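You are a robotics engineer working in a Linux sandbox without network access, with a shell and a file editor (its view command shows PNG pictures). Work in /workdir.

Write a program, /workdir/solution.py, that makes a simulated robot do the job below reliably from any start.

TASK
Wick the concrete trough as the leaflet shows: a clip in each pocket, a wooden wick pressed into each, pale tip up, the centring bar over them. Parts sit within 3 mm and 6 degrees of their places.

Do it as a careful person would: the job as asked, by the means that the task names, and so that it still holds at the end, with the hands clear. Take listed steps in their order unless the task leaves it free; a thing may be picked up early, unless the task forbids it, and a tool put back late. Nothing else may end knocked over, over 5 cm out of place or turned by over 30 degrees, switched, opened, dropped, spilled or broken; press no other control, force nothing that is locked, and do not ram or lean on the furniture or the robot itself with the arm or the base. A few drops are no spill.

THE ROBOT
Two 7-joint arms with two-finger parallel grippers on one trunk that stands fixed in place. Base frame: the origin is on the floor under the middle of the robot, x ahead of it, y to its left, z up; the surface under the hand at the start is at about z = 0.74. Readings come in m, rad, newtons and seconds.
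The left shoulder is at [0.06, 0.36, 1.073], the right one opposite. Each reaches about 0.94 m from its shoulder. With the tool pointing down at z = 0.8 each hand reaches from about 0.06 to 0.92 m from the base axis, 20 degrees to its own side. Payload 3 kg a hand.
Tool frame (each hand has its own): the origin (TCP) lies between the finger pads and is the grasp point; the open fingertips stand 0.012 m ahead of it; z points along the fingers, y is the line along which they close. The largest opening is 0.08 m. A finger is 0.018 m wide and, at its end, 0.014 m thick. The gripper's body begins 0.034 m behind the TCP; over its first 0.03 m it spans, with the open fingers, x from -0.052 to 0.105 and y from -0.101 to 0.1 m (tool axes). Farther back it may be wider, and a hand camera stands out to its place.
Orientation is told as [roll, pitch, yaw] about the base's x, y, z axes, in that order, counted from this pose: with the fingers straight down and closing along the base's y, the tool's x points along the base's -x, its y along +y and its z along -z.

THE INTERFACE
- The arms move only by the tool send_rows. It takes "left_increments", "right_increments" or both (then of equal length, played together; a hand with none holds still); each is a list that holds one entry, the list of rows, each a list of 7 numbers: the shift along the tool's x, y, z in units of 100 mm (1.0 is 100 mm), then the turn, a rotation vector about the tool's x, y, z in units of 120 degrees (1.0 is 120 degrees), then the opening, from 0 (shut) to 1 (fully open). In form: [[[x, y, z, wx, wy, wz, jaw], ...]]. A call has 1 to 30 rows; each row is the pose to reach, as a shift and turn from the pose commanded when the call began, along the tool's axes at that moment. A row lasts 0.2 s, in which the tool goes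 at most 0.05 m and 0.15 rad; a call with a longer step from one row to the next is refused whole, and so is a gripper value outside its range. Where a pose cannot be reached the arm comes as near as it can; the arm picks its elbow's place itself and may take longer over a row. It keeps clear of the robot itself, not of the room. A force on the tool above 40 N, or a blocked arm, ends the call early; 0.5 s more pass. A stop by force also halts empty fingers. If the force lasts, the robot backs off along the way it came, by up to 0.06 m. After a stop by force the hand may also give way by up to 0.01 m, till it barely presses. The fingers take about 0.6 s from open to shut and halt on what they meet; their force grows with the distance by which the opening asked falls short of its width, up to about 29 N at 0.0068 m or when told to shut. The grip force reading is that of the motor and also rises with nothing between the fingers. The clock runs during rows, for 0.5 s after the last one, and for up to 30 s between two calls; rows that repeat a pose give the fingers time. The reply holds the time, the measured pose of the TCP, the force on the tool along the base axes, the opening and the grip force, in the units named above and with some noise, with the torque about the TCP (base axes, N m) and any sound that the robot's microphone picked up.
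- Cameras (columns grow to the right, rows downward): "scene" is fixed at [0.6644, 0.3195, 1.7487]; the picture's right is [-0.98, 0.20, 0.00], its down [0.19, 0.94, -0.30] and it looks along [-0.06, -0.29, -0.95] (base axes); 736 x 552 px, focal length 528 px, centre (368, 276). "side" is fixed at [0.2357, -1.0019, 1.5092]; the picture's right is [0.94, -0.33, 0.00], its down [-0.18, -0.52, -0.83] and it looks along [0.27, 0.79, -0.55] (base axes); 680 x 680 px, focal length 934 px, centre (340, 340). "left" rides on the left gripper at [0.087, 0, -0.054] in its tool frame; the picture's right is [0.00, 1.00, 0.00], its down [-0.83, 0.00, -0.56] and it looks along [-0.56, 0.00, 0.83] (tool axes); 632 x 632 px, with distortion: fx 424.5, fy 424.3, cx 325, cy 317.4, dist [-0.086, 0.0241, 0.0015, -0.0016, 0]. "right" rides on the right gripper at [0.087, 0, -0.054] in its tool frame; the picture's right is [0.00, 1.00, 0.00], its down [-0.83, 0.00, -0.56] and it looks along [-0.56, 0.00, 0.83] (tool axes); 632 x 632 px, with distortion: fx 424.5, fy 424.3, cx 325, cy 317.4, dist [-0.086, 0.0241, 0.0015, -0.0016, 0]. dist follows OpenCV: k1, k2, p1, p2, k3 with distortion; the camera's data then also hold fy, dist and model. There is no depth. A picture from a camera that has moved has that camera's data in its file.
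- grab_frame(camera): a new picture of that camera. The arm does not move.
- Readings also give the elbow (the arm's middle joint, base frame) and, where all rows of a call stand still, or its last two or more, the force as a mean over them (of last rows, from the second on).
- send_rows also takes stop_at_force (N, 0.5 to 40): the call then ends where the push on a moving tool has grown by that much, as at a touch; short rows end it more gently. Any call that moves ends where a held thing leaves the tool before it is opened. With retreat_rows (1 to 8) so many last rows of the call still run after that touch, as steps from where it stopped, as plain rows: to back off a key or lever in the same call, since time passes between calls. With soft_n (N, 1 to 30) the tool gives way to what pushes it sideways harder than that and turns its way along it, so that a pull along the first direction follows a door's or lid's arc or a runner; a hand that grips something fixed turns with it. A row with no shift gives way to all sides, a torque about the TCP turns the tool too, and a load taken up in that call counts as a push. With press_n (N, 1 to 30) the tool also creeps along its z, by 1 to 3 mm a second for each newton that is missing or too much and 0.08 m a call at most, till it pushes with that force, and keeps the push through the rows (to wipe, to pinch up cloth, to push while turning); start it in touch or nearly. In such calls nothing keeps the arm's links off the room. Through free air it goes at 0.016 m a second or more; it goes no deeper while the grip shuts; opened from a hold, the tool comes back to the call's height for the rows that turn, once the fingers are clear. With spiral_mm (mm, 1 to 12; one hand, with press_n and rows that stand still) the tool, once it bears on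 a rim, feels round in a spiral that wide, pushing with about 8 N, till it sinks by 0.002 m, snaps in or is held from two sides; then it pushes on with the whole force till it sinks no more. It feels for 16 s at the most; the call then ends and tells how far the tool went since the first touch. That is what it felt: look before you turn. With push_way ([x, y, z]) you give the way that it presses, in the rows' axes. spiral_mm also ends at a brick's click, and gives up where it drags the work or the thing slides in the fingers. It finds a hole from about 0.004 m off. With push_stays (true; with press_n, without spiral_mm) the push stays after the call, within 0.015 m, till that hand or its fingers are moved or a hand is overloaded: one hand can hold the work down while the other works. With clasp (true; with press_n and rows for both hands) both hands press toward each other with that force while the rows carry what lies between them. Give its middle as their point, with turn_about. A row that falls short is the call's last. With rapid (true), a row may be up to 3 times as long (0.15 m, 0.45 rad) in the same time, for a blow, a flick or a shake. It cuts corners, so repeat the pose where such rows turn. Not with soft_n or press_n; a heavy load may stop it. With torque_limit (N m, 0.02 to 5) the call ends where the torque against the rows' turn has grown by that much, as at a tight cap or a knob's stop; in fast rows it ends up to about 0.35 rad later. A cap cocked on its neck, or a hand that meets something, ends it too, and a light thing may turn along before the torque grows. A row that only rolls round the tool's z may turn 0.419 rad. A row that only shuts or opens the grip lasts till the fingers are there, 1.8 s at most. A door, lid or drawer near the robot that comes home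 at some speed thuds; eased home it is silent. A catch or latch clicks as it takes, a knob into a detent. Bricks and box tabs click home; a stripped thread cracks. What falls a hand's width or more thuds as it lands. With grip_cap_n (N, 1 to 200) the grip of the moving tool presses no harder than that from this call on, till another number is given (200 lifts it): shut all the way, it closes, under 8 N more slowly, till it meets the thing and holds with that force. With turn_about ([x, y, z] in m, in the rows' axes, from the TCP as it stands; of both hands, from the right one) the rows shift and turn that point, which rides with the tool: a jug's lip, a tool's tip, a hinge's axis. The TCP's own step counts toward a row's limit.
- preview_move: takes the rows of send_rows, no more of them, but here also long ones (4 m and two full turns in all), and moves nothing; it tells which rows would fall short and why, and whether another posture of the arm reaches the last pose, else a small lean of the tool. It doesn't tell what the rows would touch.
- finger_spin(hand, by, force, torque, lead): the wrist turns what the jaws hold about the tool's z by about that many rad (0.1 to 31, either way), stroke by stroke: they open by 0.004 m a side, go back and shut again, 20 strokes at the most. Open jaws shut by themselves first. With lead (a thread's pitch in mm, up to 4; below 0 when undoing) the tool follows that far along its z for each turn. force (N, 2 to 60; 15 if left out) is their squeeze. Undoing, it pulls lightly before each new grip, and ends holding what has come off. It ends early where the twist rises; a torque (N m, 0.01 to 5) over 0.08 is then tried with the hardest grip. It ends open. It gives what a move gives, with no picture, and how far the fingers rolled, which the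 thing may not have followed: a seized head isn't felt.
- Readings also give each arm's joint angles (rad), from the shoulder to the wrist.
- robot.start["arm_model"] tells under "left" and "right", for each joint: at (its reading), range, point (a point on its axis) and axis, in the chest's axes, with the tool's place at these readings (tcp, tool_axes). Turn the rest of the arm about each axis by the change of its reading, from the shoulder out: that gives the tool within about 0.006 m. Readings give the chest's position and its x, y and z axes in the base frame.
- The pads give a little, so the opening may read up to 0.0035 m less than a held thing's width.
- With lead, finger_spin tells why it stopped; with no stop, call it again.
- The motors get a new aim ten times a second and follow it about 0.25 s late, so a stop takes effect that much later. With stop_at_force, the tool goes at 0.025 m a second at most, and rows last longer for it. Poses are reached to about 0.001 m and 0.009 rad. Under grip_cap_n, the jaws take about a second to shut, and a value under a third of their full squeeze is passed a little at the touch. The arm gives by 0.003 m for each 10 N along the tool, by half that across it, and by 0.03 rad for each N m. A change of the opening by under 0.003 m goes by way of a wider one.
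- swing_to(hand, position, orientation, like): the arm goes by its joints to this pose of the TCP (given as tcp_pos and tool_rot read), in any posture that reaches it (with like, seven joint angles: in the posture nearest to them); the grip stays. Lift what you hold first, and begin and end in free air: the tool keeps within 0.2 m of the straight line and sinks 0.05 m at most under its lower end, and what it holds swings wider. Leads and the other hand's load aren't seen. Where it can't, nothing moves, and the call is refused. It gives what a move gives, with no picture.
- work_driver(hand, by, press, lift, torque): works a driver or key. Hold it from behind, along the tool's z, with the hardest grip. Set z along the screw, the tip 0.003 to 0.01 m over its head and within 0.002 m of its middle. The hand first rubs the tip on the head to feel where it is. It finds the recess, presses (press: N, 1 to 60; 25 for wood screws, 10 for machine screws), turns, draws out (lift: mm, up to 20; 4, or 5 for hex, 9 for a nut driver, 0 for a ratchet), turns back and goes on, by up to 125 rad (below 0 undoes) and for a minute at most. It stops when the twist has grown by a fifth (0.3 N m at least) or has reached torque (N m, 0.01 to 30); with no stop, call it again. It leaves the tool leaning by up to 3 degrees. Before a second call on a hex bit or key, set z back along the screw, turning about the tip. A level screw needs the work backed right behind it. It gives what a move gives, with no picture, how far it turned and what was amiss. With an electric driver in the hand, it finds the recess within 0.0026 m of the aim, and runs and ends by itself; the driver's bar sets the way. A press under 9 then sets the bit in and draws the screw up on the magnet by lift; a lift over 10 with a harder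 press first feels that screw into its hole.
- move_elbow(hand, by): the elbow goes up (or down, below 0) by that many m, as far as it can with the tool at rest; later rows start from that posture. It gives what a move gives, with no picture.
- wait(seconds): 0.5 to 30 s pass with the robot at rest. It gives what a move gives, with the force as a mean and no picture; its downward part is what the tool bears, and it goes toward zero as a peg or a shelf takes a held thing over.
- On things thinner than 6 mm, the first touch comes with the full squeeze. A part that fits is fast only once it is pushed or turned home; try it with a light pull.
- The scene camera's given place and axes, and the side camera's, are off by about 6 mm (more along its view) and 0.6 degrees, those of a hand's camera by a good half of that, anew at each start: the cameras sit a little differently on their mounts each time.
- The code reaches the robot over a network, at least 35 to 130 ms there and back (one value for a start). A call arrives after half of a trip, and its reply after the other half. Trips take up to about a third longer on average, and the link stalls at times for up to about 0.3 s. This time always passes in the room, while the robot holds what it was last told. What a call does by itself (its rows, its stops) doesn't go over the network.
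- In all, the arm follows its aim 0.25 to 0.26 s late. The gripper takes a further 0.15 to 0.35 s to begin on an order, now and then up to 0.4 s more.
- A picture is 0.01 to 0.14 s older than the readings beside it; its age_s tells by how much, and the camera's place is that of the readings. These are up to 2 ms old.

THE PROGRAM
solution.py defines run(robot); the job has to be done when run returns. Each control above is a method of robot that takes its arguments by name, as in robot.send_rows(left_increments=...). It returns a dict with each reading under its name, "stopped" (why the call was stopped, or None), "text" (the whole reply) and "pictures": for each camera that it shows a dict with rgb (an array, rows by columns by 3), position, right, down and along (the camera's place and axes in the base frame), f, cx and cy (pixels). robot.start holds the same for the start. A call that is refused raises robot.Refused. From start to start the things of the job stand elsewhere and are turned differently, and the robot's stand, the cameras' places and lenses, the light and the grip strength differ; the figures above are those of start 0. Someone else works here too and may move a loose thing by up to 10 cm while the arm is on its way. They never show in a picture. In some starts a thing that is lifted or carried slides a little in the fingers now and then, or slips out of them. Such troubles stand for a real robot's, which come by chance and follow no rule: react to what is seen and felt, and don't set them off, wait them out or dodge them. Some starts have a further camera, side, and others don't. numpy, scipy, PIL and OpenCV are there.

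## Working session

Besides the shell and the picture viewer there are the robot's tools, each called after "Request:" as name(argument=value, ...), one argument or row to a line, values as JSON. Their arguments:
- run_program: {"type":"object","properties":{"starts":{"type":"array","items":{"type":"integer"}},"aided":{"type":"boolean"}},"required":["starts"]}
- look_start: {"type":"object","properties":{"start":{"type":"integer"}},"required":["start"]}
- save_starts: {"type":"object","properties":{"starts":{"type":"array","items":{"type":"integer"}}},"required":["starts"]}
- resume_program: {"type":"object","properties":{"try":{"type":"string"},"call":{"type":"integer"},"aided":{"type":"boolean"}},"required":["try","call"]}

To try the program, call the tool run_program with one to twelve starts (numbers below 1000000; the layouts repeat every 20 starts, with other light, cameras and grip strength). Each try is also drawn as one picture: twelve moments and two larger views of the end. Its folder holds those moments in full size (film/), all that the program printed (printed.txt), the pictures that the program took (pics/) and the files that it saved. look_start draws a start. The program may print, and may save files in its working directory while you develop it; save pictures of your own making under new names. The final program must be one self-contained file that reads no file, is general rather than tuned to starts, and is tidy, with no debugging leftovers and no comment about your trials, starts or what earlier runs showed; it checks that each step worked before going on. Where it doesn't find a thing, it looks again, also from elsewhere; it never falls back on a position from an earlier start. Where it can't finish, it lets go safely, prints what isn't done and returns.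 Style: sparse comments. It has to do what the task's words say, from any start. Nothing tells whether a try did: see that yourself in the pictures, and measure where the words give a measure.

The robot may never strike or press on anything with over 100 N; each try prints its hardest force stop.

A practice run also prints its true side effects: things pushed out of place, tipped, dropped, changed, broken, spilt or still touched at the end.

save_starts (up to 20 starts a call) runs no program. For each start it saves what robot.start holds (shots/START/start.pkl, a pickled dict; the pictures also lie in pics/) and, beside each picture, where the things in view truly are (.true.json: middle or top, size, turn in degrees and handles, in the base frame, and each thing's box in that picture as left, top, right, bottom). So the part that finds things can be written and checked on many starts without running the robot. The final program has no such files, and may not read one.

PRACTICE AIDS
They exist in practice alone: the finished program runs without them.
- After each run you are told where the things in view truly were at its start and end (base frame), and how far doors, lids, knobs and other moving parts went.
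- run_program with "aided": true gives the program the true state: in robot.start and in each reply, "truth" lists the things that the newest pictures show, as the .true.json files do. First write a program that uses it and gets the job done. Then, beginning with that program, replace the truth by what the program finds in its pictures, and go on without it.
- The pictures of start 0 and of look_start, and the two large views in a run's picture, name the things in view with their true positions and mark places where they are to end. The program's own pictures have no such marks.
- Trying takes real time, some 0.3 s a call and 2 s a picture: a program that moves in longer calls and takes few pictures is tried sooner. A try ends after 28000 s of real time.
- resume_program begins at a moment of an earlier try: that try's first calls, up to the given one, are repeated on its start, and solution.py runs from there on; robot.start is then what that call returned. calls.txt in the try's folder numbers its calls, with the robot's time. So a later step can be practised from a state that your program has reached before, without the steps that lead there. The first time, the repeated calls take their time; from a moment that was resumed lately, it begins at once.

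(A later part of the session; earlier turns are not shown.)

Request:
resume_program(
  try="038_start218",
  call=134,
)

```text
start 218: the program ran to its end; ended at 181 s after 0 calls; force stops 0; side effects: ww clip1 is still touched; picture: runs/040_start218/film.png
truly, at the start (base frame, m): concrete trough middle [0.726, 0.08, 0.763], turned 71.0 degrees; wick clip middle [0.725, 0.282, 0.751], turned 3.0 degrees; wick clip middle [0.651, 0.278, 0.751], turned 161.0 degrees; wick clip middle [0.597, 0.148, 0.751], turned 178.0 degrees; centring bar middle [0.48, 0.032, 0.748], turned 90.0 degrees; wooden wick middle [0.658, -0.201, 0.781], turned -81.0 degrees; wooden wick middle [0.666, -0.251, 0.781], turned -81.0 degrees; wooden wick middle [0.674, -0.3, 0.781], turned -81.0 degrees; wick block middle [0.667, -0.251, 0.753], turned -81.0 degrees
truly, at the end (base frame, m): concrete trough middle [0.726, 0.08, 0.763], turned 71.0 degrees; wick clip middle [0.705, 0.022, 0.758], turned -109.0 degrees; wick clip middle [0.651, 0.278, 0.832], turned 92.0 degrees; wick clip middle [0.597, 0.148, 0.751], turned 178.0 degrees; centring bar middle [0.48, 0.032, 0.748], turned 90.0 degrees; wooden wick middle [0.658, -0.201, 0.781], turned -81.0 degrees; wooden wick middle [0.666, -0.251, 0.781], turned -81.0 degrees; wooden wick middle [0.674, -0.3, 0.781], turned -81.0 degrees; leaflet middle [0.945, 0.047, 0.873], turned -85.0 degrees; candle middle [0.988, 0.47, 0.78], turned -96.0 degrees
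None
time_s: 180.5
left_tcp_pos: [0.6514, 0.2777, 0.8429]
left_tool_rot: [-0.002, -0.002, -1.534]
left_force: [-0.6, 0.7, -0.3]
left_mean force: [0.21, 0.23, 0.05]
left_wrist_torque: [0.0, 0.02, -0.01]
left_grip_width: 0.0059
left_grasp_force: 32.9
left_joint angles: [-0.049, 0.49, 0.187, 2.039, -0.145, 0.627, -1.3]
left_elbow: [0.2782, 0.3548, 1.311]
right_tcp_pos: [0.3996, -0.6209, 1.1004]
right_tool_rot: [0.002, 0.005, 0.703]
right_force: [-0.6, -0.6, 1.0]
right_mean force: [0.13, 0.26, -0.18]
right_wrist_torque: [0.0, 0.01, -0.03]
right_grip_width: 0.08
right_grasp_force: 0.0
right_joint angles: [-0.62, -0.384, -0.031, 2.395, -0.017, 1.131, -1.342]
right_elbow: [0.0206, -0.3348, 1.395]
left joints allow a turn about the tool's z of: [2.793, -4.014]
chest position: [0.0001, 0.0, 1.0731]
chest axes: [[1.0, 0.0, 0.0], [0.0, 1.0, 0.0], [0.0, 0.0, 1.0]]
```

```bash
cd /workdir && cp final_v38.py solution.py && cmp solution.py runs/038_start218/solution.py
```

```text
(no output)
```

```bash
cd /workdir && ls runs/038_start211/pics/*.png | tail -22 | tr '\n' ' '; python - <<'E'
import glob,cv2,numpy as np
f=sorted(glob.glob('runs/038_start211/pics/*.png'))
sel=f[-13:-9]+f[-3:-1]
ims=[cv2.convertScaleAbs(cv2.imread(x),alpha=1.25)[100:600,66:566] for x in sel]
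cv2.imwrite('pics/m211.png',np.vstack([np.hstack(ims[:3]),np.hstack(ims[3:])]))
E
```

```text
runs/038_start211/pics/462_right.png runs/038_start211/pics/465_right.png runs/038_start211/pics/476_left.png runs/038_start211/pics/478_left.png runs/038_start211/pics/480_left.png runs/038_start211/pics/502_right.png runs/038_start211/pics/504_right.png runs/038_start211/pics/506_right.png runs/038_start211/pics/523_right.png runs/038_start211/pics/525_right.png runs/038_start211/pics/541_left.png runs/038_start211/pics/544_left.png runs/038_start211/pics/547_left.png runs/038_start211/pics/556_right.png runs/038_start211/pics/563_right.png runs/038_start211/pics/566_right.png runs/038_start211/pics/576_right.png runs/038_start211/pics/579_right.png runs/038_start211/pics/582_right.png runs/038_start211/pics/593_left.png runs/038_start211/pics/596_left.png runs/038_start211/pics/599_left.png 
```

View /workdir/pics/m211.png

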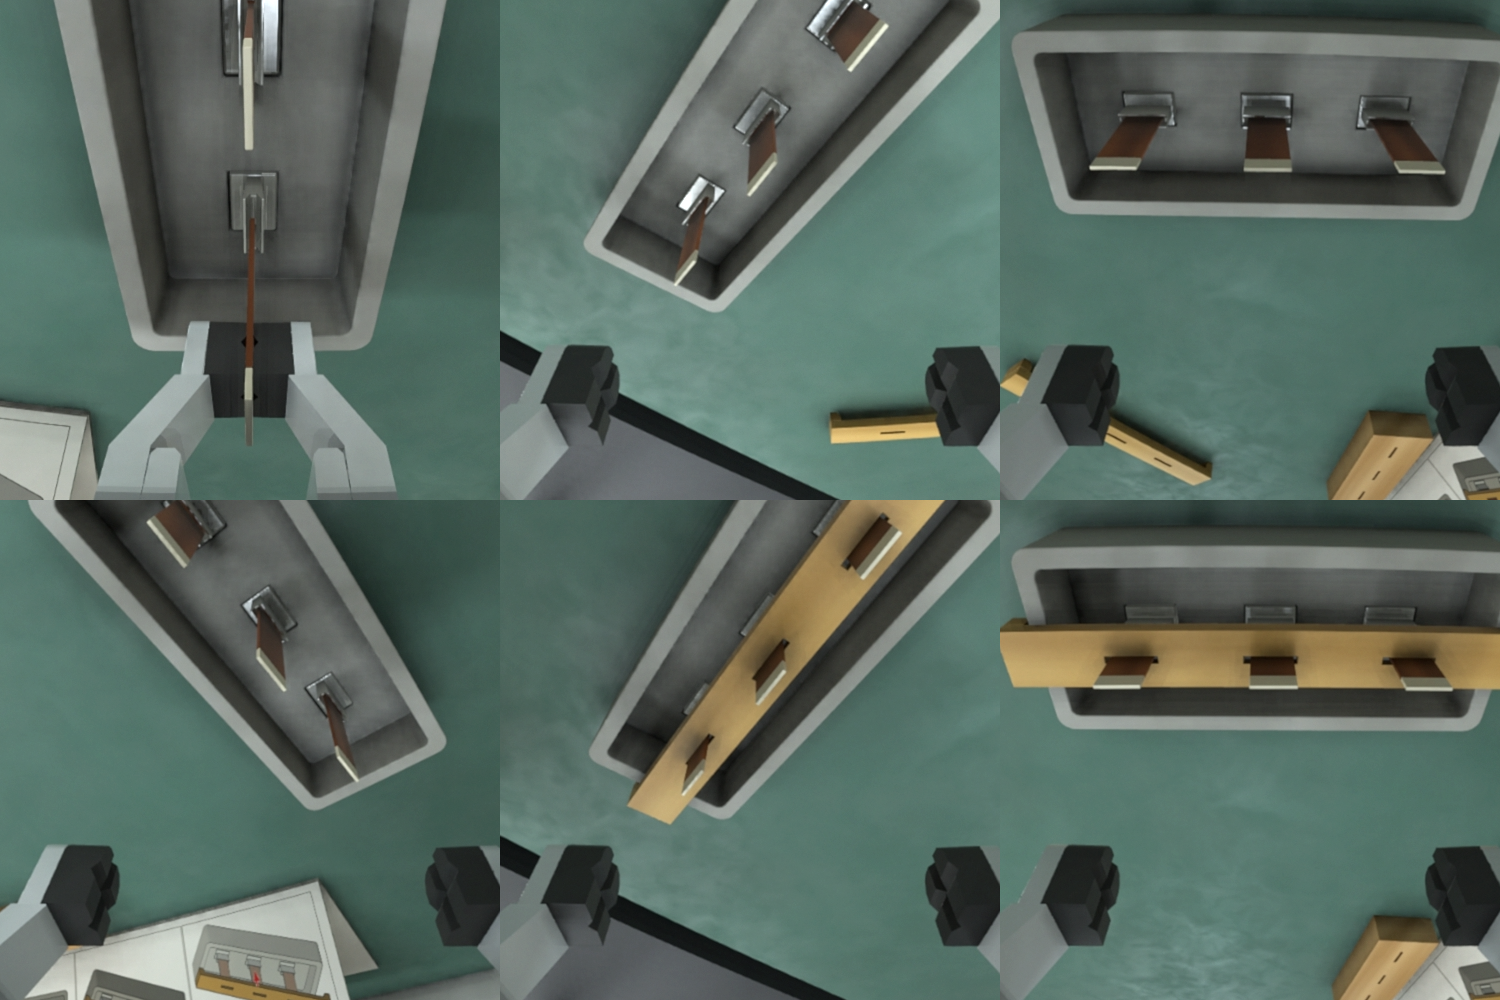

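```bash
cd /workdir && sed -n 520,736p solution.py; sed -n 1102,1382p solution.py
```

```text
    yaws = np.arange(-180, 0, 3) * DEG
    merits = []
    for yaw in yaws:
        beyond = (np.abs(offsets @ on_table(0, 0, yaw)[:2, :2]) - half).max(2)
        inside, around = beyond < 0, (beyond > 0.003) & (beyond < 0.016)
        merits.append(cv2.filter2D(inner_merit, -1, inside / inside.sum())
                      + 0.7 * cv2.filter2D(bare, -1, around / around.sum()))
    best, yaw = np.max(merits, 0), yaws[np.argmax(merits, 0)]
    for _ in range(count):
        peak = np.unravel_index(best.argmax(), best.shape)
        yield on_table(*points[peak][:2], yaw[peak]) @ pose(-shape.patch.frames[0, :3, 3] * (1, 1, 0))
        best[norm(points - points[peak]) < 0.05] = 0


def edge_merit(shape, place, view, grain, cover, shifts=np.zeros((1, 3))):
    edges = visible_edges(shape, place, view, cover)
    if not len(edges):
        return np.zeros(len(shifts))
    u, v = view.trace(edges, place)[1].T
    found = sample(grain, view.project(apply(place, edges[:, :3]) + shifts[:, None]))
    return (found[..., 0] @ (u * u - v * v) + found[..., 1] @ (2 * u * v)) / np.sqrt(len(edges) * len(shape.edges))


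def likeness(shape, place, views, cover):
    return (np.mean([edge_merit(shape, place, view, view.fine_grain, cover) for view in views])
            + 0.3 * support(shape, place, views, cover, 0.7))


def best_fit(shape, guesses, views, freedom, cover=Boxes(), reaches=(4, 3, 2, 2)):
    return max((fit(shape, guess, views, freedom, reaches, cover) for guess in guesses),
               key=lambda place: likeness(shape, place, views, cover))


def lattice(span, step, heights):
    steps = np.arange(-span, span + step / 2, step)
    return np.stack(np.meshgrid(steps, steps, heights, indexing='ij'), -1)


def match(shape, guesses, views, span, step, freedom=STANDING, cover=Boxes(), count=6, heights=(0,)):
    """Slide the guesses about and fit those that lie best on the pictures' edges."""
    shifts = lattice(span, step, heights)
    pixels = [step * view.scale_at(guesses[0][:3, 3]) for view in views]
    grains = [view.grain(0.4 * size) for view, size in zip(views, pixels)]
    merit = np.reshape([sum(edge_merit(shape, guess, view, grain, cover, shifts.reshape(-1, 3))
                            for view, grain in zip(views, grains)) for guess in guesses], (-1, *shifts.shape[:3]))
    peaks = sorted(np.argwhere(merit == ndimage.maximum_filter(merit, 3)), key=lambda index: -merit[tuple(index)])
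    likely = [shifted(guesses[index[0]], shifts[tuple(index[1:])]) for index in peaks[:count]]
    return best_fit(shape, likely, views, freedom, cover, np.geomspace(max(3, *pixels), 2, 4).round())


def turned(place, most, step):
    return [place @ pose(turn=(0, 0, yaw * DEG)) for yaw in np.arange(-most, most + step / 2, step)]


def resting(shape, attitude, point):
    """The shape in that attitude with its middle over a point, lying at the level of the point."""
    middle = apply(attitude, shape.middle)
    return shifted(attitude, point - (middle[0], middle[1], apply(attitude, shape.edges[:, :3])[:, 2].min()))


def find_large(shape, views):
    for rough in rough_places(shape, views):
        view = max(views, key=lambda v: len(visible_edges(shape, rough, v)) * v.scale_at(rough[:3, 3]) ** 0.3)
        place = match(shape, turned(rough, 6, 1.5), [view], 0.042, 0.003, slack(20, 20, 3, 0.3, 0.3, 10))
        if support(shape, place, [view], within=1.5, least=0.4) > 0.55:
            return place
    return None


def find_clip(views, points, cover):
    """The likeliest clip about those points, on its foot, its side, its end or with a corner in a pocket, or None."""
    ways = ((0, 0, 180), (105, 0, 360), (94, 90, 360), (90, -15, 360), (90, 15, 360))
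    lies = [pose(turn=Rotation.from_euler('ZXZ', (yaw, tilt, twist), degrees=True).as_matrix())
            for tilt, twist, sweep in ways for yaw in range(0, sweep, 12)]
    walls = cover.taller_than(TABLE + (FLOOR + 1) * MM)
    best, least = None, 0.45
    for point in points:
        place = match(CLIP, [resting(CLIP, lie, point) for lie in lies], views, 0.014, 0.002,
                      slack(3, 3, 3, 6, 6, 6), cover, 16, (-0.004, 0))
        middle = apply(place, CLIP.middle)
        tilted = [pose(middle, (x * DEG, y * DEG, 0)) @ pose(-middle) @ place
                  for x, y in product(range(-20, 21, 10), repeat=2)]
        place = match(CLIP, tilted, views, 0.003, 0.001, slack(2, 2, 2, 3, 3, 3), cover, 6, np.arange(-4, 5, 2) * MM)
        # An empty pocket looks somewhat like the foot of an upright clip.
        solid, merit = CLIP.solid.at(place), likeness(CLIP, place, views, cover) - 0.05 * (lean(place) < 30 * DEG)
        if merit > least and solid.gap(walls) > -3 * MM and solid.lowest() > point[2] - 8 * MM:
            best, least = place, merit
        if least > 0.6:
            break
    return best


def busy_points(views, ground, cover, known, count=7):
    """The points of the ground that have the most crossing edges just above them in all views."""
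    def bustle(view):
        grain, blur = view.fine_grain * ~view.outline(known)[..., None], 0.005 * view.scale_at(points.mean(0))
        return cv2.GaussianBlur(norm(grain), (0, 0), blur) - 0.7 * norm(cv2.GaussianBlur(grain, (0, 0), blur))

    points = ground + 0.009 * UP
    seen = np.array([view.sees(points, cover) for view in views])
    merit = np.where(seen, [view.value_at(bustle(view), points) for view in views], 1).min(0) * (seen.sum(0) > 1)
    for _ in range(count):
        best = ground[merit.argmax()]
        yield best
        merit[norm(ground - best) < 0.02] = 0


def carve(colour, views, centre, span, cover, known):
    """Points in space that have this colour in all views that see them, weighted by their depth inside it."""
    points = (lattice(span, 0.003, np.arange(0, 0.1, 0.003)) + (*centre[:2], TABLE)).reshape(-1, 3)
    masks = [ndimage.binary_dilation(view.colours(known) == colour, iterations=3) for view in views]
    depths = np.array([view.value_at(ndimage.distance_transform_edt(mask), points) for view, mask in zip(views, masks)])
    likely = (depths > 0).sum(0) > 1
    points = points[likely]
    seen = np.array([view.sees(points, cover) & (view.colour_at(points, known) != UNSEEN) for view in views])
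    weights = (np.where(seen, depths[:, likely], 99).min(0) * np.maximum(seen.sum(0) - 1, 0)) ** 2
    return points[weights > 0], weights[weights > 0]


def find_fallen(shape, views, centre, span, cover, known):
    """A wick or the bar in any attitude, or None. Known things of its colour are left out."""
    points, weights = carve(shape.colour, views, centre, span, cover, known)
    if len(points) < 30:
        return None
    weights *= norm(points - points[weights.argmax()]) < (0.05 if shape is WICK else 0.23)
    middle = np.average(points, 0, weights)
    long = np.linalg.eigh(np.cov(points.T, aweights=weights))[1][:, 2]
    yaw, rise = heading(long), np.arcsin(long[2])
    lying = pose(turn=(0, np.pi / 2, 0)) if shape is WICK else np.eye(4)
    step, tilts, rolls = (6 * DEG, 5, range(0, 180, 30)) if shape is WICK else (1.5 * DEG, 2, range(0, 360, 18))
    guesses = [pose(middle, Rotation.from_euler('ZYX', (yaw + i * step, 2 * j * step - rise, roll * DEG)).as_matrix())
               @ lying @ pose(-shape.middle) for roll, j, i in product(rolls, range(-tilts, tilts + 1), (-1, 0, 1))]
    place = match(shape, guesses, views, 0.012, 0.003, ANYHOW, cover, 12, np.arange(-4, 5) * 0.003)
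    if shape is WICK:
        ends = [place] + [place @ pose((0, 0, z * MM), (0, np.pi, 0)) for z in (WICK_PALE, WICK_TOP)]
        ends += [place @ pose((0, 0, (WICK_TOP - WICK_PALE) * MM))]
        ends = [end for end in ends if wick_shows(end, views, cover)]
        if not ends:
            return None
        place = best_fit(shape, ends, views, ANYHOW, cover)
    else:
        guesses = [place @ pose(shape.middle + (x * MM, 0, 0), (roll * DEG, 0, 0)) @ pose(-shape.middle)
                   for roll, x in product(rolls, range(-40, 41, 10))]
        place = match(shape, guesses, views, 0.009, 0.003, ANYHOW, cover, 12, np.arange(-3, 4) * 0.003)
        overturned = place @ pose((0, 0, (BAR_UNDER + BAR_TOP) * MM), (np.pi, 0, 0))
        place = best_fit(shape, [max(place, overturned, key=lambda way: feet_shown(way, views))], views, ANYHOW, cover)
    return place if support(shape, place, views, cover) > 0.5 else None


def find_standing(shape, place, views, cover):
    """A part that should stand at about that place, or None. A clip beside its place does not count."""
    freedom = slack(1, 1, 2, 2, 2, 2)
    found, shown = fit(shape, place, views, freedom, (4, 3, 2, 2), cover), True
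    if shape is not BAR:
        reach, most = (0.0045, 9) if shape is WICK else (0.0075, 12)
        guesses = [place @ pose(turn=(roll * DEG, pitch * DEG, 0))
                   for roll, pitch in product(np.linspace(-most, most, 7), repeat=2)]
        best = match(shape, guesses, views, reach, 0.0015, freedom, cover, heights=(0, 0.003, 0.006))
        if shape is WICK:
            found, shown = best, wick_shows(best, views, cover)
        else:
            best = max(best, found, key=lambda way: likeness(shape, way, views, cover))
            shown = norm(apply(inv(place) @ best, shape.middle)[:2]) < 2.2 * MM
    return found if shown and support(shape, found, views, cover) > 0.5 else None


def wick_shows(place, views, cover):
    """Whether the pictures are brown where the wick's body should be and pale where its tip should be."""
    facing = [view for view in views if abs(unit((view.camera - place)[:3, 3]) @ place[:3, 1]) > 0.15]

    def share(colour, heights):
        points = apply(place, np.array(list(product((-5, 0, 5), [0], heights))) * MM)
        seen = [found == colour for view in facing for found in view.colour_at(points)[view.sees(points, cover)]]
        return sum(seen) / max(len(seen), 2)

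    return share(BROWN, range(4, WICK_PALE - 4, 5)) > 0.6 and share(GREY, [WICK_TOP - 3]) > 0.5


def feet_shown(place, views):
    """How much wood the pictures show where the bar's feet should be."""
    feet = apply(place, np.array(list(product((-118.5, 118.5), (-12, 0, 12), (1.5, 4)))) * MM)
    return sum(((view.colour_at(feet) >= WOOD) & (feet[:, 2] > TABLE - 0.002)).sum() for view in views)


def find_stores(views, cover):
    """Columns over the carton and the candles: no view shows the mat there, and something above looks like wood."""
    cell = 0.015
    ground = grid(TABLE, cell)
    seen = np.array([view.colour_at(ground, cover) for view in views])
    above = np.array([view.colour_at(ground + 0.087 * UP, cover) for view in views])
    wooden = ndimage.binary_opening(((above == WOOD).sum(0) > 1) & ~(above == MAT).any(0), np.ones((2, 2)))
    taken = ndimage.binary_dilation(wooden, iterations=3) & ~ndimage.binary_opening((seen == MAT).any(0))
    columns = Boxes()
    for part in ndimage.find_objects(ndimage.label(taken, [[0, 1, 0]] * 3)[0]):
        low, high = ground[part].min((0, 1)), ground[part].max((0, 1)) + 0.145 * UP
        columns += Boxes(pose((low + high) / 2), (high - low + cell) / 2)
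    return columns


def islands(view, cover):
    """Small things with mat all around them, each as its likely shape and the point of the table under it."""
    colours = view.colours(cover)
    labels, count = ndimage.label(ndimage.binary_closing(colours > MAT, iterations=2))
    for number in range(1, count + 1):
        inside = labels == number
        pixels = np.argwhere(inside)[:, ::-1]
        point = view.to_plane(pixels.mean(0), TABLE + 0.007)[0] - 0.007 * UP
        area = len(pixels) / (view.scale_at(point) * MM) ** 2
        within = WORK_AREA[0] < point[0] < WORK_AREA[1] and WORK_AREA[2] < point[1] < WORK_AREA[3]
        steep = unit(view.camera[:3, 3] - point)[2] > 0.55
        if 120 < area < 2200 and within and steep and view.frames(pixels, 2).all():
            around = colours[ndimage.binary_dilation(inside, iterations=4) & ~inside]
            if (around == MAT).mean() > 0.5 and norm(view.fine_grain[inside]).mean() > 0.11:
                yield WICK if (colours[inside] >= WOOD).mean() > 0.3 else CLIP, point


# ---------------------------------------------------------------- the arms
# ---------------------------------------------------------------- grasps

Grasp = namedtuple('Grasp', 'cost hold width opening squeeze skims works rough rights', defaults=[False] * 3)
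Plan = namedtuple('Plan', 'arm grasp place goal')
MOST_LEAN = 53 * DEG
SKIM = 15
OFFER_HEIGHT = 0.15
GRIP_PLAY = 1.5 * MM
EASY_REACH = 0.82


def grasps_across(axis, point, width, angles, backs=(0,), cost=0, squeeze=FULL_SQUEEZE, works=False):
    """Grasps closing along one axis of a part, coming from those angles about it, set back by so many mm."""
    for side, angle, back, narrow in product(SIDES, angles, backs, (0, 1)):
        closing = side * np.eye(3)[axis]
        approach = apply(pose(turn=closing * angle * DEG), (1, 0, 0) if axis == 2 else -UP)
        hold = pose((point - back * approach) * MM, np.column_stack([np.cross(closing, approach), closing, approach]))
        yield Grasp(cost + narrow + back / 4, hold, width * MM, (width + 12.5 - 6 * narrow) * MM, squeeze,
                    back == SKIM, works)


SLANTS, ALL_ROUND, DEPTHS = range(-40, 41, 5), range(-180, 180, 10), (0, 4, 8)
WORKING_GRASPS = {
    CLIP: [*grasps_across(1, (0, 0, 21.5), 6.1, SLANTS, works=True)],
    WICK: [*grasps_across(1, (0, 0, 52), 1.2, SLANTS, works=True)][::2],
    BAR: [*grasps_across(1, (0, 0, 15.5), 27.7, SLANTS, works=True)],
}
RESCUE_GRASPS = {
    CLIP: [*grasps_across(2, (0, 0, 11), 22, ALL_ROUND, DEPTHS, cost=2)]
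    + [grasp for x in (-6, 0, 6) for grasp in grasps_across(1, (x, 0, 21.5), 6.1, range(-100, 101, 10), DEPTHS)]
    + [grasp for y in (-5, 5) for grasp in grasps_across(0, (0, y, 3), 25.4, ALL_ROUND, DEPTHS)]
    + [grasp for y in (-7, 7) for grasp in grasps_across(2, (0, y, 2.5), 4.7, ALL_ROUND, [8.5], cost=1)
       if grasp.hold[1, 2] * y < -6.5],
    WICK: [grasp for axis, width in ((0, 18.5), (1, 1.2), (2, 65.5)) for z in ([33] if axis == 2 else (11, 33, 55))
           for angles, backs in [(ALL_ROUND, DEPTHS)] + [((-90, 90), [SKIM])] * (axis != 1)
           for grasp in grasps_across(axis, (0, 0, z), width, angles, backs, cost=axis, squeeze=LIGHT_SQUEEZE)],
    BAR: [grasp for axis, width in ((1, 27.7), (2, 8)) for x in (-88, -42, 42, 88)
          for grasp in grasps_across(axis, (x, 0, 13), width, ALL_ROUND, (2, 7, 12), cost=abs(x) / 60)],
}
# With these the other hand takes over: a wick by its tip or its foot, the bar from its top or a side.
TAKING_GRASPS = {
    WICK: [*grasps_across(1, (0, 0, 52), 1.2, [0], works=True)][::2]
    + [grasp for grasp in grasps_across(1, (0, 0, 10), 1.2, (-90, 90), cost=6) if grasp.hold[2, 0] < 0][::2],
    BAR: [grasp for axis, width, angles in ((1, 27.7, [0]), (2, 8, (-90, 90))) for x in (-42, 42)
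          for grasp in grasps_across(axis, (x, 0, 13), width, angles) if grasp.hold[0, 0] * x > 0][::2],
}


def takings(shape, held):
    """The other hand's grasps that come crosswise to the holding hand and keep clear of it."""
    holder = hand_solid(held.hold, held.opening)
    return [grasp for grasp in TAKING_GRASPS[shape] if -0.3 < grasp.hold[:3, 2] @ held.hold[:3, 2] < 0.7
            and hand_solid(grasp.hold, grasp.opening).gap(holder) > (0.008 if held.rights else 0.012)]


# From these a part can be set on its foot or passed to the other hand.
RIGHTING_GRASPS = {
    CLIP: [grasp for grasp in RESCUE_GRASPS[CLIP] if grasp.hold[2, 2] < -0.45],
    WICK: [grasp for grasp in RESCUE_GRASPS[WICK] if takings(WICK, grasp)],
    BAR: [grasp for grasp in RESCUE_GRASPS[BAR] if abs(grasp.hold[0, 2]) < 0.7],
}


def rough_grasp(place, tool, between, cost, skims):
    """A grasp at about that pose, centred on what lies between the jaws, given in mm along their line."""
    hold = inv(place) @ tool @ pose((0, (between.min() + between.max()) / 2 * MM, 0))
    opening = min((np.ptp(between) + 6) * MM, OPEN)
    return Grasp(3 + (cost + np.ptp(between)) / 15, hold, 1.2 * MM, opening, LIGHT_SQUEEZE, skims, rough=True)


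def rough_grasps(shape, place):
    """Grasps from above at any yaw, which let a hemmed-in part turn between the jaws as they close."""
    points = apply(place, shape.edges[:, :3])
    if np.ptp(points[:, 2]) < 5 * MM:
        yield from skimming_grasps(place)
        return
    spots = apply(place, shape.middle * np.array([[0.35], [1], [1.65]] if shape is WICK else [[1]]))
    ways = product(spots, range(0, 360, 15), (-20, 0, 20), (-14, 0, 14), (-6, 0, 6), (-1, 4.5))
    for spot, yaw, nod, tip, aside, back in ways:
        tool = tool_pose((*spot[:2], points[:, 2].max() + back * MM), yaw * DEG)
        tool = tool @ pose((aside * MM, 0, 0), (tip * DEG, nod * DEG, 0))
        x, y, z = apply(inv(tool), points).T / MM
        between = y[(np.abs(x) < 10) & (z < 13)]
        if ((np.abs(x) < 6) & (z < 7.5)).sum() > 8 and np.ptp(between) < 45:
            yield rough_grasp(place, tool, between, abs(nod) + abs(tip) + 2 * abs(aside) + 3 * back, False)


def skimming_grasps(place):
    """Grasps by the edges or the ends of a wick that lies flat, with the fingertips on the ground beside it."""
    points, above = apply(place, WICK.edges[:, :3]), apply(place, WICK.middle) + (SKIM + 1) * MM * UP
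    for yaw, swerve, nod, aside in product(range(0, 360, 90), range(-32, 33, 8), range(-16, 17, 8), range(-30, 31, 3)):
        tool = tool_pose(above, heading(place[:3, 2]) + (yaw + swerve) * DEG)
        tool = tool @ pose((aside * MM, 0, 0), (0, nod * DEG, 0))
        x, y, _ = apply(inv(tool), points).T / MM
        pinched = y[np.abs(x + 6 * np.sign(nod)) < (2.5 if nod else 6)]
        if len(pinched) and np.ptp(pinched) > (60 if yaw % 180 else 17):
            yield rough_grasp(place, tool, y[np.abs(x) < 10], 2 * abs(nod) + abs(swerve) + abs(aside), True)


def tool_lean(tool):
    return np.pi - lean(tool)


def pick_pose(place, grasp):
    """The tool's pose for a grasp, its jaws kept level as far as the part will follow them."""
    return with_level_axis(place @ grasp.hold, 1, 0 if grasp.rough else 15 * DEG)


def clearance(arm, tool, opening, things):
    if not np.isfinite(arm.strain(shifted(tool, 0.09 * UP))):
        return -np.inf
    return min(fingers(opening).at(tool).gap(things), (HAND_BODY.at(tool) + arm.wrist(tool)).gap(things) - 0.003)


class Planner:
    """Chooses the arm, the grasp and the place to go to. Poses that led to a setback count against a plan."""

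    def __init__(self, bench, arms):
        self.bench, self.arms = bench, arms
        self.failed = []

    def other(self, arm):
        return self.arms[1 - self.arms.index(arm)]

    def make_way(self, arm):
        other = self.other(arm)
        if other.busy and self.bench.places:
            self.bench.move(other, [other.rest])

    def reaches(self, arm, tools):
        self.make_way(arm)
        return arm.can_reach([p for tool in tools for p in (self.bench.raised(arm, tool), tool)])

    def effort(self, arm, tool):
        if tool_lean(tool) > MOST_LEAN:
            return np.inf
        failures = sum(other is arm and distance(tool, old) < 0.012 and np.abs(tool - old).max() < 0.25
                       for other, old in self.failed)
        return arm.strain(tool) + 2 * tool_lean(tool) + 2 * failures + 0.2 * (not arm.busy)

    def picks(self, arms, place, grasps):
        """Each way to grip a part that is within reach, the easiest first."""
        tools = [(grasp, pick_pose(place, grasp)) for grasp in grasps if tool_lean(place @ grasp.hold) < 70 * DEG]
        ways = [(grasp.cost + self.effort(arm, tool), arm, grasp) for arm, (grasp, tool) in product(arms, tools)]
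        return sorted((way for way in ways if np.isfinite(way[0])), key=lambda way: way[0])

    def transfer(self, shape, places, grasps, goals):
        """The easiest way from one of the places to one of goals(arm, grasp), given as (cost, place), or None."""
        picks = ([(0, arm, grasp, places[0]) for arm, grasp in product(self.arms, grasps) if arm.load]
                 or [(*way, place) for place in places for way in self.picks(self.arms, place, grasps)])
        solids = {id(place): self.bench.solid(shape, place) for place in places}
        best, least, limit, refusals = None, np.inf, np.inf, Counter()
        for cost, arm, grasp, place in sorted(picks, key=lambda pick: pick[0]):
            if cost >= min(least, limit):
                break
            things = solids[id(place)]
            pick = pick_pose(place, grasp)
            cost += 0 if arm.load else tightness(clearance(arm, pick, grasp.opening, things))
            ends = [(cost + extra + self.effort(arm, goal @ grasp.hold), goal)
                    for extra, goal in (goals(arm, grasp) if cost < least else []) if cost + extra < least]
            for total, goal in sorted(ends, key=lambda end: end[0]):
                if total >= least or refusals[arm] > 20:
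                    break
                put, opening = goal @ grasp.hold, grasp.opening if grasp.rough else grasp.width + RELEASE
                room = clearance(arm, put, opening, things) + (GRIP_PLAY if arm.load else 0)
                total += 0.3 * abs(arm.yaw(put) - arm.yaw(pick)) + tightness(room)
                if total >= least:
                    continue
                if self.reaches(arm, [put] if arm.load else [pick, put]):
                    best, least, limit = Plan(arm, grasp, place, goal), total - 0.3, min(limit, cost + 2.5)
                else:
                    refusals[arm] += 1
        return best

    def seats(self, shape, numbers=None):
        return [way for k in numbers or self.bench.missing(shape) for way in either_way(self.bench.target(shape, k))]

    def to_seat(self, shape, places, grasps, numbers=None):
        """Seats far from the arm next to the part go first, while the hand can still lean over the nearer ones."""
        seats = self.seats(shape, numbers)
        shoulder = min((arm.shoulder for arm in self.arms), key=lambda point: norm(places[0][:3, 3] - point))
        reach = np.maximum([norm(way[:3, 3] - shoulder) for way in seats], EASY_REACH)
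        goals = list(zip(80 * (reach.max() - reach), seats))
        return self.transfer(shape, places, [grasp for grasp in grasps if grasp.works], lambda *_: goals)

    def taking(self, arm, shape, place, grasp):
        """The cost of taking over a part that is held out there, and of bringing a wick on to its clip."""
        cost = grasp.cost + self.effort(arm, place @ grasp.hold)
        if shape is WICK:
            last = arm if grasp.works else self.other(arm)
            cost += min(self.effort(last, way @ TAKING_GRASPS[WICK][0].hold) for way in self.seats(WICK))
        return cost

    def to_other_hand(self, shape, place, grasps):
        """Hold a part out so that the other hand can grip it aslant from its own side."""
        spots = [spot + OFFER_HEIGHT * UP for spot in self.bench.free_spots(place[:3, 3])]
        known = {}

        def offers(arm, grasp):
            for spot, roll in product(spots, range(0, 360, 45)):
                offer = tool_pose(spot, roll * DEG, (-arm.sign * 45 * DEG, 0, 0)) @ inv(grasp.hold)
                yield self.taking(arm, shape, offer, grasp), offer

        def goals(giver, held):
            for grasp in takings(shape, held):
                if (giver, id(grasp)) not in known:
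                    known[giver, id(grasp)] = list(offers(self.other(giver), grasp))
                yield from known[giver, id(grasp)]

        return self.transfer(shape, [place], grasps, goals)

    def to_foot(self, shape, place, grasps):
        """To a bare place, so nearly upright that the part settles on its foot."""
        spots = list(self.bench.free_spots(place[:3, 3]))

        def goals(_, grasp):
            for nod in [(0, angle, 0) for angle in range(-50, 51, 10)] + [(-25, 0, 0), (25, 0, 0)]:
                attitude = TOOL_DOWN @ pose(turn=np.multiply(nod, DEG)) @ inv(grasp.hold)
                if lean(attitude) < 40 * DEG:
                    yield from ((6 * lean(attitude), goal) for goal in self.layings(shape, place, attitude, spots))

        return self.transfer(shape, [place], grasps, goals)

    def to_open(self, shape, place, grasps):
        """As it lies to a bare place, turned so that it is easy to right from there."""
        things = self.bench.solid(shape, place).grown(np.array([12, 12, 4]) * MM)

        def next_cost(goal):
            least = dict.fromkeys(self.arms, 12)
            for cost, arm, grasp in self.picks(self.arms, goal, RIGHTING_GRASPS[shape]):
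                if cost < least[arm]:
                    cost += tightness(clearance(arm, pick_pose(goal, grasp), grasp.opening, things))
                    least[arm] = min(least[arm], cost)
            return min(least.values()) + max(least.values()) / 4

        attitude = TOOL_DOWN @ inv(grasps[0].hold) if place[2, 3] > TRAVEL_HEIGHT else place
        spots = self.bench.free_spots(place[:3, 3])
        goals = [(next_cost(goal), goal) for goal in self.layings(shape, place, attitude, spots)]
        return self.transfer(shape, [place], grasps, lambda *_: goals)

    def layings(self, shape, place, attitude, spots):
        if shape is BAR:
            attitude = with_level_axis(attitude, 0)
        lying = resting(shape, attitude, 3 * MM * UP)
        goals = [pose(spot, yaw * DEG * UP) @ lying for spot, yaw in product(spots, range(0, 360, 45))]
        things = self.bench.solid(shape, place) if shape is BAR else Boxes()
        return [goal for goal in goals if shape.solid.at(shifted(goal, 0.01 * UP)).gap(things) > 0.01]

    def aside(self, shape, place, held=None):
        """A way to get a part to where it can be gripped for its seat, or at least into the open."""
        righting = [grasp._replace(rights=True) for grasp in RIGHTING_GRASPS[shape]]
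        righting = [held] * held.rights if held else righting
        return (shape is not WICK and self.to_foot(shape, place, righting)
                or shape is not CLIP and self.to_other_hand(shape, place, righting)
                or self.to_open(shape, place, [held] if held else [*RESCUE_GRASPS[shape], *rough_grasps(shape, place)]))

    def drag(self, shape, place):
        """An arm, a pose and a shift to slide a hemmed-in part into the open under the shut fingertips, or None."""
        things, points = self.bench.solid(shape, place), apply(place, shape.edges[:, :3])
        top = points[points[:, 2] > points[:, 2].max() - 0.003].mean(0) + 0.0165 * UP
        walls, trough = things.taller_than(points[:, 2].min() + 0.008), levelled(self.bench.places[TROUGH])
        shifts = np.array([trough[:3, :3] @ v for v in lattice(0.048, 0.012, [0]).reshape(-1, 3) if norm(v) > MM])
        rooms = np.array([[shape.solid.at(shifted(place, share * shift)).gap(walls) for share in (0.3, 0.6, 1)]
                          for shift in shifts])
        merit = rooms[:, 2] + rooms.min(1) - 0.1 * norm(top + shifts - trough[:3, 3])
        ways = [*product(range(0, 360, 15), [0], [0]), *product(range(0, 360, 90), (-16, -8, 8, 16), range(-10, 11, 2))]
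        for shift in shifts[np.argsort(-merit)[:12:2]]:
            options = [(arm, tool_pose(top + ahead * unit(shift), heading(trough[:3, 0]) + yaw * DEG)
                        @ pose((aside * MM, 0, 0), (0, nod * DEG, 0)))
                       for arm, (yaw, nod, aside), ahead in product(self.arms, ways, (0, 0.005, 0.01))]
            for arm, tool in sorted(options, key=lambda way: self.effort(*way) + 200 * norm(way[1][:3, 3] - top)):
                if all(clearance(arm, shifted(tool, share * shift), 0, things) > 1.5 * MM for share in (0, 1, 0.5)):
                    return arm, tool, shift
        return None


def tightness(room):
    return max(0, 6 - room / MM) / 2 if room > 1.2 * MM else np.inf


# ---------------------------------------------------------------- the job
```

Request:
run_program(
  starts=[220,221,222,223,224,225,226,227,228,229],
)

```text
start 220: the program ran to its end; ended at 586 s after 394 calls; force stops 0; side effects: none; picture: runs/041_start220/film.png
truly, at the start (base frame, m): concrete trough middle [0.652, 0.044, 0.763], turned 83.0 degrees; wick clip middle [0.687, 0.4, 0.751], turned 28.0 degrees; wick clip middle [0.67, 0.263, 0.751], turned 58.0 degrees; wick clip middle [0.755, 0.143, 0.751], turned 106.0 degrees; centring bar middle [0.487, -0.25, 0.748], turned -131.0 degrees; wooden wick middle [0.698, -0.217, 0.781], turned -87.0 degrees; wooden wick middle [0.7, -0.267, 0.781], turned -87.0 degrees; wooden wick middle [0.703, -0.317, 0.781], turned -87.0 degrees; wick block middle [0.702, -0.267, 0.753], turned -87.0 degrees
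truly, at the end (base frame, m): concrete trough middle [0.649, 0.045, 0.763], turned 84.0 degrees; wick clip middle [0.648, 0.044, 0.758], turned -96.0 degrees; wick clip middle [0.655, 0.107, 0.758], turned 84.0 degrees; wick clip middle [0.642, -0.017, 0.758], turned 84.0 degrees; centring bar middle [0.648, 0.044, 0.785], turned -96.0 degrees; wooden wick middle [0.648, 0.044, 0.786], turned -96.0 degrees; wooden wick middle [0.642, -0.017, 0.786], turned -96.0 degrees; wooden wick middle [0.655, 0.107, 0.786], turned -96.0 degrees
Setback: the clip slipped out of the fingers.
The trough is wicked.

start 221: the program ran to its end; ended at 590 s after 387 calls; force stops 0; side effects: none; picture: runs/041_start221/film.png
truly, at the start (base frame, m): concrete trough middle [0.628, 0.144, 0.763], turned -96.0 degrees; wick clip middle [0.673, 0.331, 0.751], turned 26.0 degrees; wick clip middle [0.641, 0.568, 0.751], turned 124.0 degrees; wick clip middle [0.565, 0.533, 0.751], turned 111.0 degrees; centring bar middle [0.466, -0.121, 0.748], turned 19.0 degrees; wooden wick middle [0.789, -0.085, 0.781], turned -127.0 degrees; wooden wick middle [0.759, -0.125, 0.781], turned -127.0 degrees; wooden wick middle [0.729, -0.165, 0.781], turned -127.0 degrees; wick block middle [0.76, -0.125, 0.753], turned -127.0 degrees; sealed wax carton middle [0.938, -0.35, 0.81], turned -96.0 degrees; leaflet middle [0.852, 0.223, 0.873], turned -105.0 degrees
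truly, at the end (base frame, m): concrete trough middle [0.628, 0.144, 0.763], turned -96.0 degrees; wick clip middle [0.621, 0.082, 0.758], turned -96.0 degrees; wick clip middle [0.627, 0.143, 0.758], turned 84.0 degrees; wick clip middle [0.635, 0.205, 0.758], turned 84.0 degrees; centring bar middle [0.628, 0.145, 0.785], turned 83.0 degrees; wooden wick middle [0.621, 0.082, 0.786], turned -96.0 degrees; wooden wick middle [0.627, 0.143, 0.786], turned -96.0 degrees; wooden wick middle [0.635, 0.205, 0.786], turned -96.0 degrees
Setback: the clip is not where it was.
The trough is wicked.

start 222: the program ran to its end; ended at 553 s after 370 calls; force stops 0; side effects: none; picture: runs/041_start222/film.png
truly, at the start (base frame, m): concrete trough middle [0.59, -0.001, 0.763], turned -3.0 degrees; wick clip middle [0.763, -0.005, 0.751], turned -141.0 degrees; wick clip middle [0.495, 0.273, 0.751], turned 52.0 degrees; wick clip middle [0.683, 0.216, 0.751], turned -138.0 degrees; centring bar middle [0.586, -0.2, 0.748], turned 124.0 degrees; wooden wick middle [0.785, -0.163, 0.781], turned -108.0 degrees; wooden wick middle [0.77, -0.211, 0.781], turned -108.0 degrees; wooden wick middle [0.754, -0.258, 0.781], turned -108.0 degrees; wick block middle [0.771, -0.211, 0.753], turned -108.0 degrees; leaflet middle [0.974, 0.055, 0.873], turned -88.0 degrees
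truly, at the end (base frame, m): concrete trough middle [0.59, -0.001, 0.763], turned -3.0 degrees; wick clip middle [0.652, -0.005, 0.758], turned 177.0 degrees; wick clip middle [0.528, 0.003, 0.758], turned 177.0 degrees; wick clip middle [0.59, -0.001, 0.758], turned -3.0 degrees; centring bar middle [0.59, -0.001, 0.785], turned -4.0 degrees; wooden wick middle [0.528, 0.003, 0.786], turned 177.0 degrees; wooden wick middle [0.652, -0.005, 0.786], turned 177.0 degrees; wooden wick middle [0.59, -0.001, 0.786], turned 177.0 degrees
The trough is wicked.

start 223: the program ran to its end; ended at 907 s after 536 calls; force stops 0; side effects: none; picture: runs/041_start223/film.png
truly, at the start (base frame, m): concrete trough middle [0.525, 0.029, 0.763], turned -173.0 degrees; wick clip middle [0.692, 0.199, 0.751], turned -60.0 degrees; wick clip middle [0.572, 0.13, 0.751], turned -30.0 degrees; wick clip middle [0.687, 0.09, 0.751], turned 93.0 degrees; centring bar middle [0.49, -0.219, 0.748], turned 105.0 degrees; wooden wick middle [0.677, -0.193, 0.781], turned -92.0 degrees; wooden wick middle [0.676, -0.243, 0.781], turned -92.0 degrees; wooden wick middle [0.674, -0.293, 0.781], turned -92.0 degrees; wick block middle [0.677, -0.243, 0.753], turned -92.0 degrees; leaflet middle [0.859, -0.057, 0.873], turned -89.0 degrees; wooden lid middle [0.888, 0.42, 0.819], turned -96.0 degrees; candle middle [0.888, 0.42, 0.78], turned -96.0 degrees
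truly, at the end (base frame, m): concrete trough middle [0.522, 0.025, 0.763], turned -173.0 degrees; wick clip middle [0.583, 0.033, 0.758], turned 7.0 degrees; wick clip middle [0.46, 0.017, 0.758], turned -173.0 degrees; wick clip middle [0.522, 0.025, 0.758], turned 7.0 degrees; centring bar middle [0.522, 0.025, 0.785], turned 7.0 degrees; wooden wick middle [0.583, 0.033, 0.786], turned -173.0 degrees; wooden wick middle [0.522, 0.025, 0.786], turned -173.0 degrees; wooden wick middle [0.46, 0.017, 0.786], turned -173.0 degrees
Setback: the centring bar slipped out of the fingers.
The trough is wicked.

start 224: the program ran to its end; ended at 519 s after 359 calls; force stops 0; side effects: none; picture: runs/041_start224/film.png
truly, at the start (base frame, m): concrete trough middle [0.516, 0.078, 0.763], turned 172.0 degrees; wick clip middle [0.691, 0.189, 0.751], turned 177.0 degrees; wick clip middle [0.535, 0.367, 0.751], turned -110.0 degrees; wick clip middle [0.625, 0.286, 0.751], turned 116.0 degrees; centring bar middle [0.549, -0.175, 0.748], turned -103.0 degrees; wooden wick middle [0.65, -0.093, 0.781], turned -94.0 degrees; wooden wick middle [0.647, -0.143, 0.781], turned -94.0 degrees; wooden wick middle [0.644, -0.193, 0.781], turned -94.0 degrees; wick block middle [0.648, -0.143, 0.753], turned -94.0 degrees; leaflet middle [0.841, 0.003, 0.873], turned -94.0 degrees; wooden lid middle [0.888, 0.52, 0.819], turned -96.0 degrees; candle middle [0.888, 0.52, 0.78], turned -96.0 degrees
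truly, at the end (base frame, m): concrete trough middle [0.516, 0.078, 0.763], turned 172.0 degrees; wick clip middle [0.578, 0.07, 0.758], turned 172.0 degrees; wick clip middle [0.454, 0.086, 0.758], turned -8.0 degrees; wick clip middle [0.516, 0.078, 0.758], turned 172.0 degrees; centring bar middle [0.515, 0.078, 0.785], turned -7.0 degrees; wooden wick middle [0.578, 0.07, 0.786], turned -8.0 degrees; wooden wick middle [0.454, 0.086, 0.786], turned -8.0 degrees; wooden wick middle [0.516, 0.078, 0.786], turned -7.0 degrees
The trough is wicked.

start 225: the program ran to its end; ended at 646 s after 431 calls; force stops 0; side effects: none; picture: runs/041_start225/film.png
truly, at the start (base frame, m): concrete trough middle [0.662, 0.182, 0.763], turned -107.0 degrees; wick clip middle [0.505, -0.028, 0.751], turned 92.0 degrees; wick clip middle [0.456, 0.124, 0.751], turned -36.0 degrees; wick clip middle [0.549, 0.046, 0.751], turned -123.0 degrees; centring bar middle [0.347, -0.073, 0.748], turned 149.0 degrees; wooden wick middle [0.668, -0.076, 0.781], turned -102.0 degrees; wooden wick middle [0.658, -0.125, 0.781], turned -102.0 degrees; wooden wick middle [0.647, -0.174, 0.781], turned -102.0 degrees; wick block middle [0.659, -0.125, 0.753], turned -102.0 degrees
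truly, at the end (base frame, m): concrete trough middle [0.658, 0.181, 0.763], turned -108.0 degrees; wick clip middle [0.677, 0.24, 0.758], turned 72.0 degrees; wick clip middle [0.659, 0.181, 0.758], turned -108.0 degrees; wick clip middle [0.639, 0.123, 0.758], turned -108.0 degrees; centring bar middle [0.659, 0.181, 0.785], turned 72.0 degrees; wooden wick middle [0.677, 0.24, 0.786], turned -108.0 degrees; wooden wick middle [0.659, 0.181, 0.786], turned -107.0 degrees; wooden wick middle [0.639, 0.123, 0.786], turned -108.0 degrees
Setback: the clip does not go in.
The trough is wicked.

start 226: the program ran to its end; ended at 548 s after 351 calls; force stops 0; side effects: none; picture: runs/041_start226/film.png
truly, at the start (base frame, m): concrete trough middle [0.605, 0.016, 0.763], turned -47.0 degrees; wick clip middle [0.636, 0.221, 0.751], turned 18.0 degrees; wick clip middle [0.594, 0.318, 0.751], turned 108.0 degrees; wick clip middle [0.424, 0.352, 0.751], turned 118.0 degrees; centring bar middle [0.53, -0.223, 0.748], turned 129.0 degrees; wooden wick middle [0.715, -0.156, 0.781], turned -83.0 degrees; wooden wick middle [0.721, -0.205, 0.781], turned -83.0 degrees; wooden wick middle [0.727, -0.255, 0.781], turned -83.0 degrees; wick block middle [0.722, -0.205, 0.753], turned -83.0 degrees; wooden lid middle [0.888, 0.47, 0.819], turned -96.0 degrees; leaflet middle [0.877, 0.014, 0.873], turned -89.0 degrees; candle middle [0.888, 0.47, 0.78], turned -96.0 degrees
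truly, at the end (base frame, m): concrete trough middle [0.602, 0.019, 0.763], turned -47.0 degrees; wick clip middle [0.56, 0.064, 0.758], turned -47.0 degrees; wick clip middle [0.602, 0.019, 0.758], turned 133.0 degrees; wick clip middle [0.644, -0.026, 0.758], turned 133.0 degrees; centring bar middle [0.603, 0.019, 0.785], turned 133.0 degrees; wooden wick middle [0.56, 0.064, 0.786], turned -46.0 degrees; wooden wick middle [0.602, 0.019, 0.786], turned -47.0 degrees; wooden wick middle [0.644, -0.026, 0.786], turned -46.0 degrees
The trough is wicked.

start 227: the program ran to its end; ended at 627 s after 422 calls; force stops 0; side effects: none; picture: runs/041_start227/film.png
truly, at the start (base frame, m): concrete trough middle [0.425, 0.017, 0.763], turned -99.0 degrees; wick clip middle [0.657, 0.059, 0.751], turned 135.0 degrees; wick clip middle [0.487, 0.198, 0.751], turned 114.0 degrees; wick clip middle [0.659, 0.13, 0.751], turned -141.0 degrees; centring bar middle [0.525, -0.31, 0.748], turned -64.0 degrees; wooden wick middle [0.652, -0.231, 0.781], turned -97.0 degrees; wooden wick middle [0.646, -0.281, 0.781], turned -97.0 degrees; wooden wick middle [0.64, -0.331, 0.781], turned -97.0 degrees; leaflet middle [0.831, -0.015, 0.873], turned -84.0 degrees; wick block middle [0.647, -0.281, 0.753], turned -97.0 degrees
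truly, at the end (base frame, m): concrete trough middle [0.424, 0.02, 0.763], turned -99.0 degrees; wick clip middle [0.414, -0.041, 0.758], turned 81.0 degrees; wick clip middle [0.435, 0.081, 0.758], turned 81.0 degrees; wick clip middle [0.425, 0.02, 0.758], turned -99.0 degrees; centring bar middle [0.425, 0.021, 0.785], turned -100.0 degrees; wooden wick middle [0.414, -0.041, 0.786], turned -100.0 degrees; wooden wick middle [0.425, 0.02, 0.786], turned -100.0 degrees; wooden wick middle [0.435, 0.081, 0.786], turned -99.0 degrees
Setback: the clip slipped out of the fingers.
Setback: the clip slipped out of the fingers.
The trough is wicked.

start 228: the program ran to its end; ended at 522 s after 345 calls; force stops 0; side effects: none; picture: runs/041_start228/film.png
truly, at the start (base frame, m): concrete trough middle [0.644, 0.091, 0.763], turned 83.0 degrees; wick clip middle [0.66, 0.319, 0.751], turned -153.0 degrees; wick clip middle [0.578, 0.375, 0.751], turned -133.0 degrees; wick clip middle [0.53, -0.042, 0.751], turned -47.0 degrees; centring bar middle [0.508, -0.217, 0.748], turned 60.0 degrees; wooden wick middle [0.709, -0.223, 0.781], turned -97.0 degrees; wooden wick middle [0.703, -0.273, 0.781], turned -97.0 degrees; wooden wick middle [0.698, -0.322, 0.781], turned -97.0 degrees; wick block middle [0.704, -0.273, 0.753], turned -97.0 degrees
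truly, at the end (base frame, m): concrete trough middle [0.642, 0.09, 0.763], turned 84.0 degrees; wick clip middle [0.635, 0.028, 0.758], turned 84.0 degrees; wick clip middle [0.642, 0.09, 0.758], turned -96.0 degrees; wick clip middle [0.649, 0.151, 0.758], turned -96.0 degrees; centring bar middle [0.642, 0.089, 0.785], turned 84.0 degrees; wooden wick middle [0.649, 0.151, 0.786], turned -96.0 degrees; wooden wick middle [0.642, 0.09, 0.786], turned -96.0 degrees; wooden wick middle [0.635, 0.028, 0.786], turned -97.0 degrees
The trough is wicked.

start 229: the program ran to its end; ended at 503 s after 353 calls; force stops 0; side effects: none; picture: runs/041_start229/film.png
truly, at the start (base frame, m): concrete trough middle [0.576, 0.112, 0.763], turned -141.0 degrees; wick clip middle [0.608, 0.328, 0.751], turned 35.0 degrees; wick clip middle [0.52, 0.316, 0.751], turned 176.0 degrees; wick clip middle [0.665, 0.26, 0.751], turned 70.0 degrees; centring bar middle [0.392, -0.133, 0.748], turned -103.0 degrees; wooden wick middle [0.578, -0.047, 0.781], turned -82.0 degrees; wooden wick middle [0.585, -0.096, 0.781], turned -82.0 degrees; wooden wick middle [0.592, -0.146, 0.781], turned -82.0 degrees; wick block middle [0.586, -0.096, 0.753], turned -82.0 degrees
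truly, at the end (base frame, m): concrete trough middle [0.572, 0.112, 0.763], turned -140.0 degrees; wick clip middle [0.572, 0.113, 0.758], turned 40.0 degrees; wick clip middle [0.62, 0.152, 0.758], turned 39.0 degrees; wick clip middle [0.524, 0.073, 0.758], turned 40.0 degrees; centring bar middle [0.572, 0.113, 0.785], turned -141.0 degrees; wooden wick middle [0.62, 0.152, 0.786], turned -140.0 degrees; wooden wick middle [0.524, 0.073, 0.786], turned -140.0 degrees; wooden wick middle [0.572, 0.113, 0.786], turned -140.0 degrees
The trough is wicked.
```

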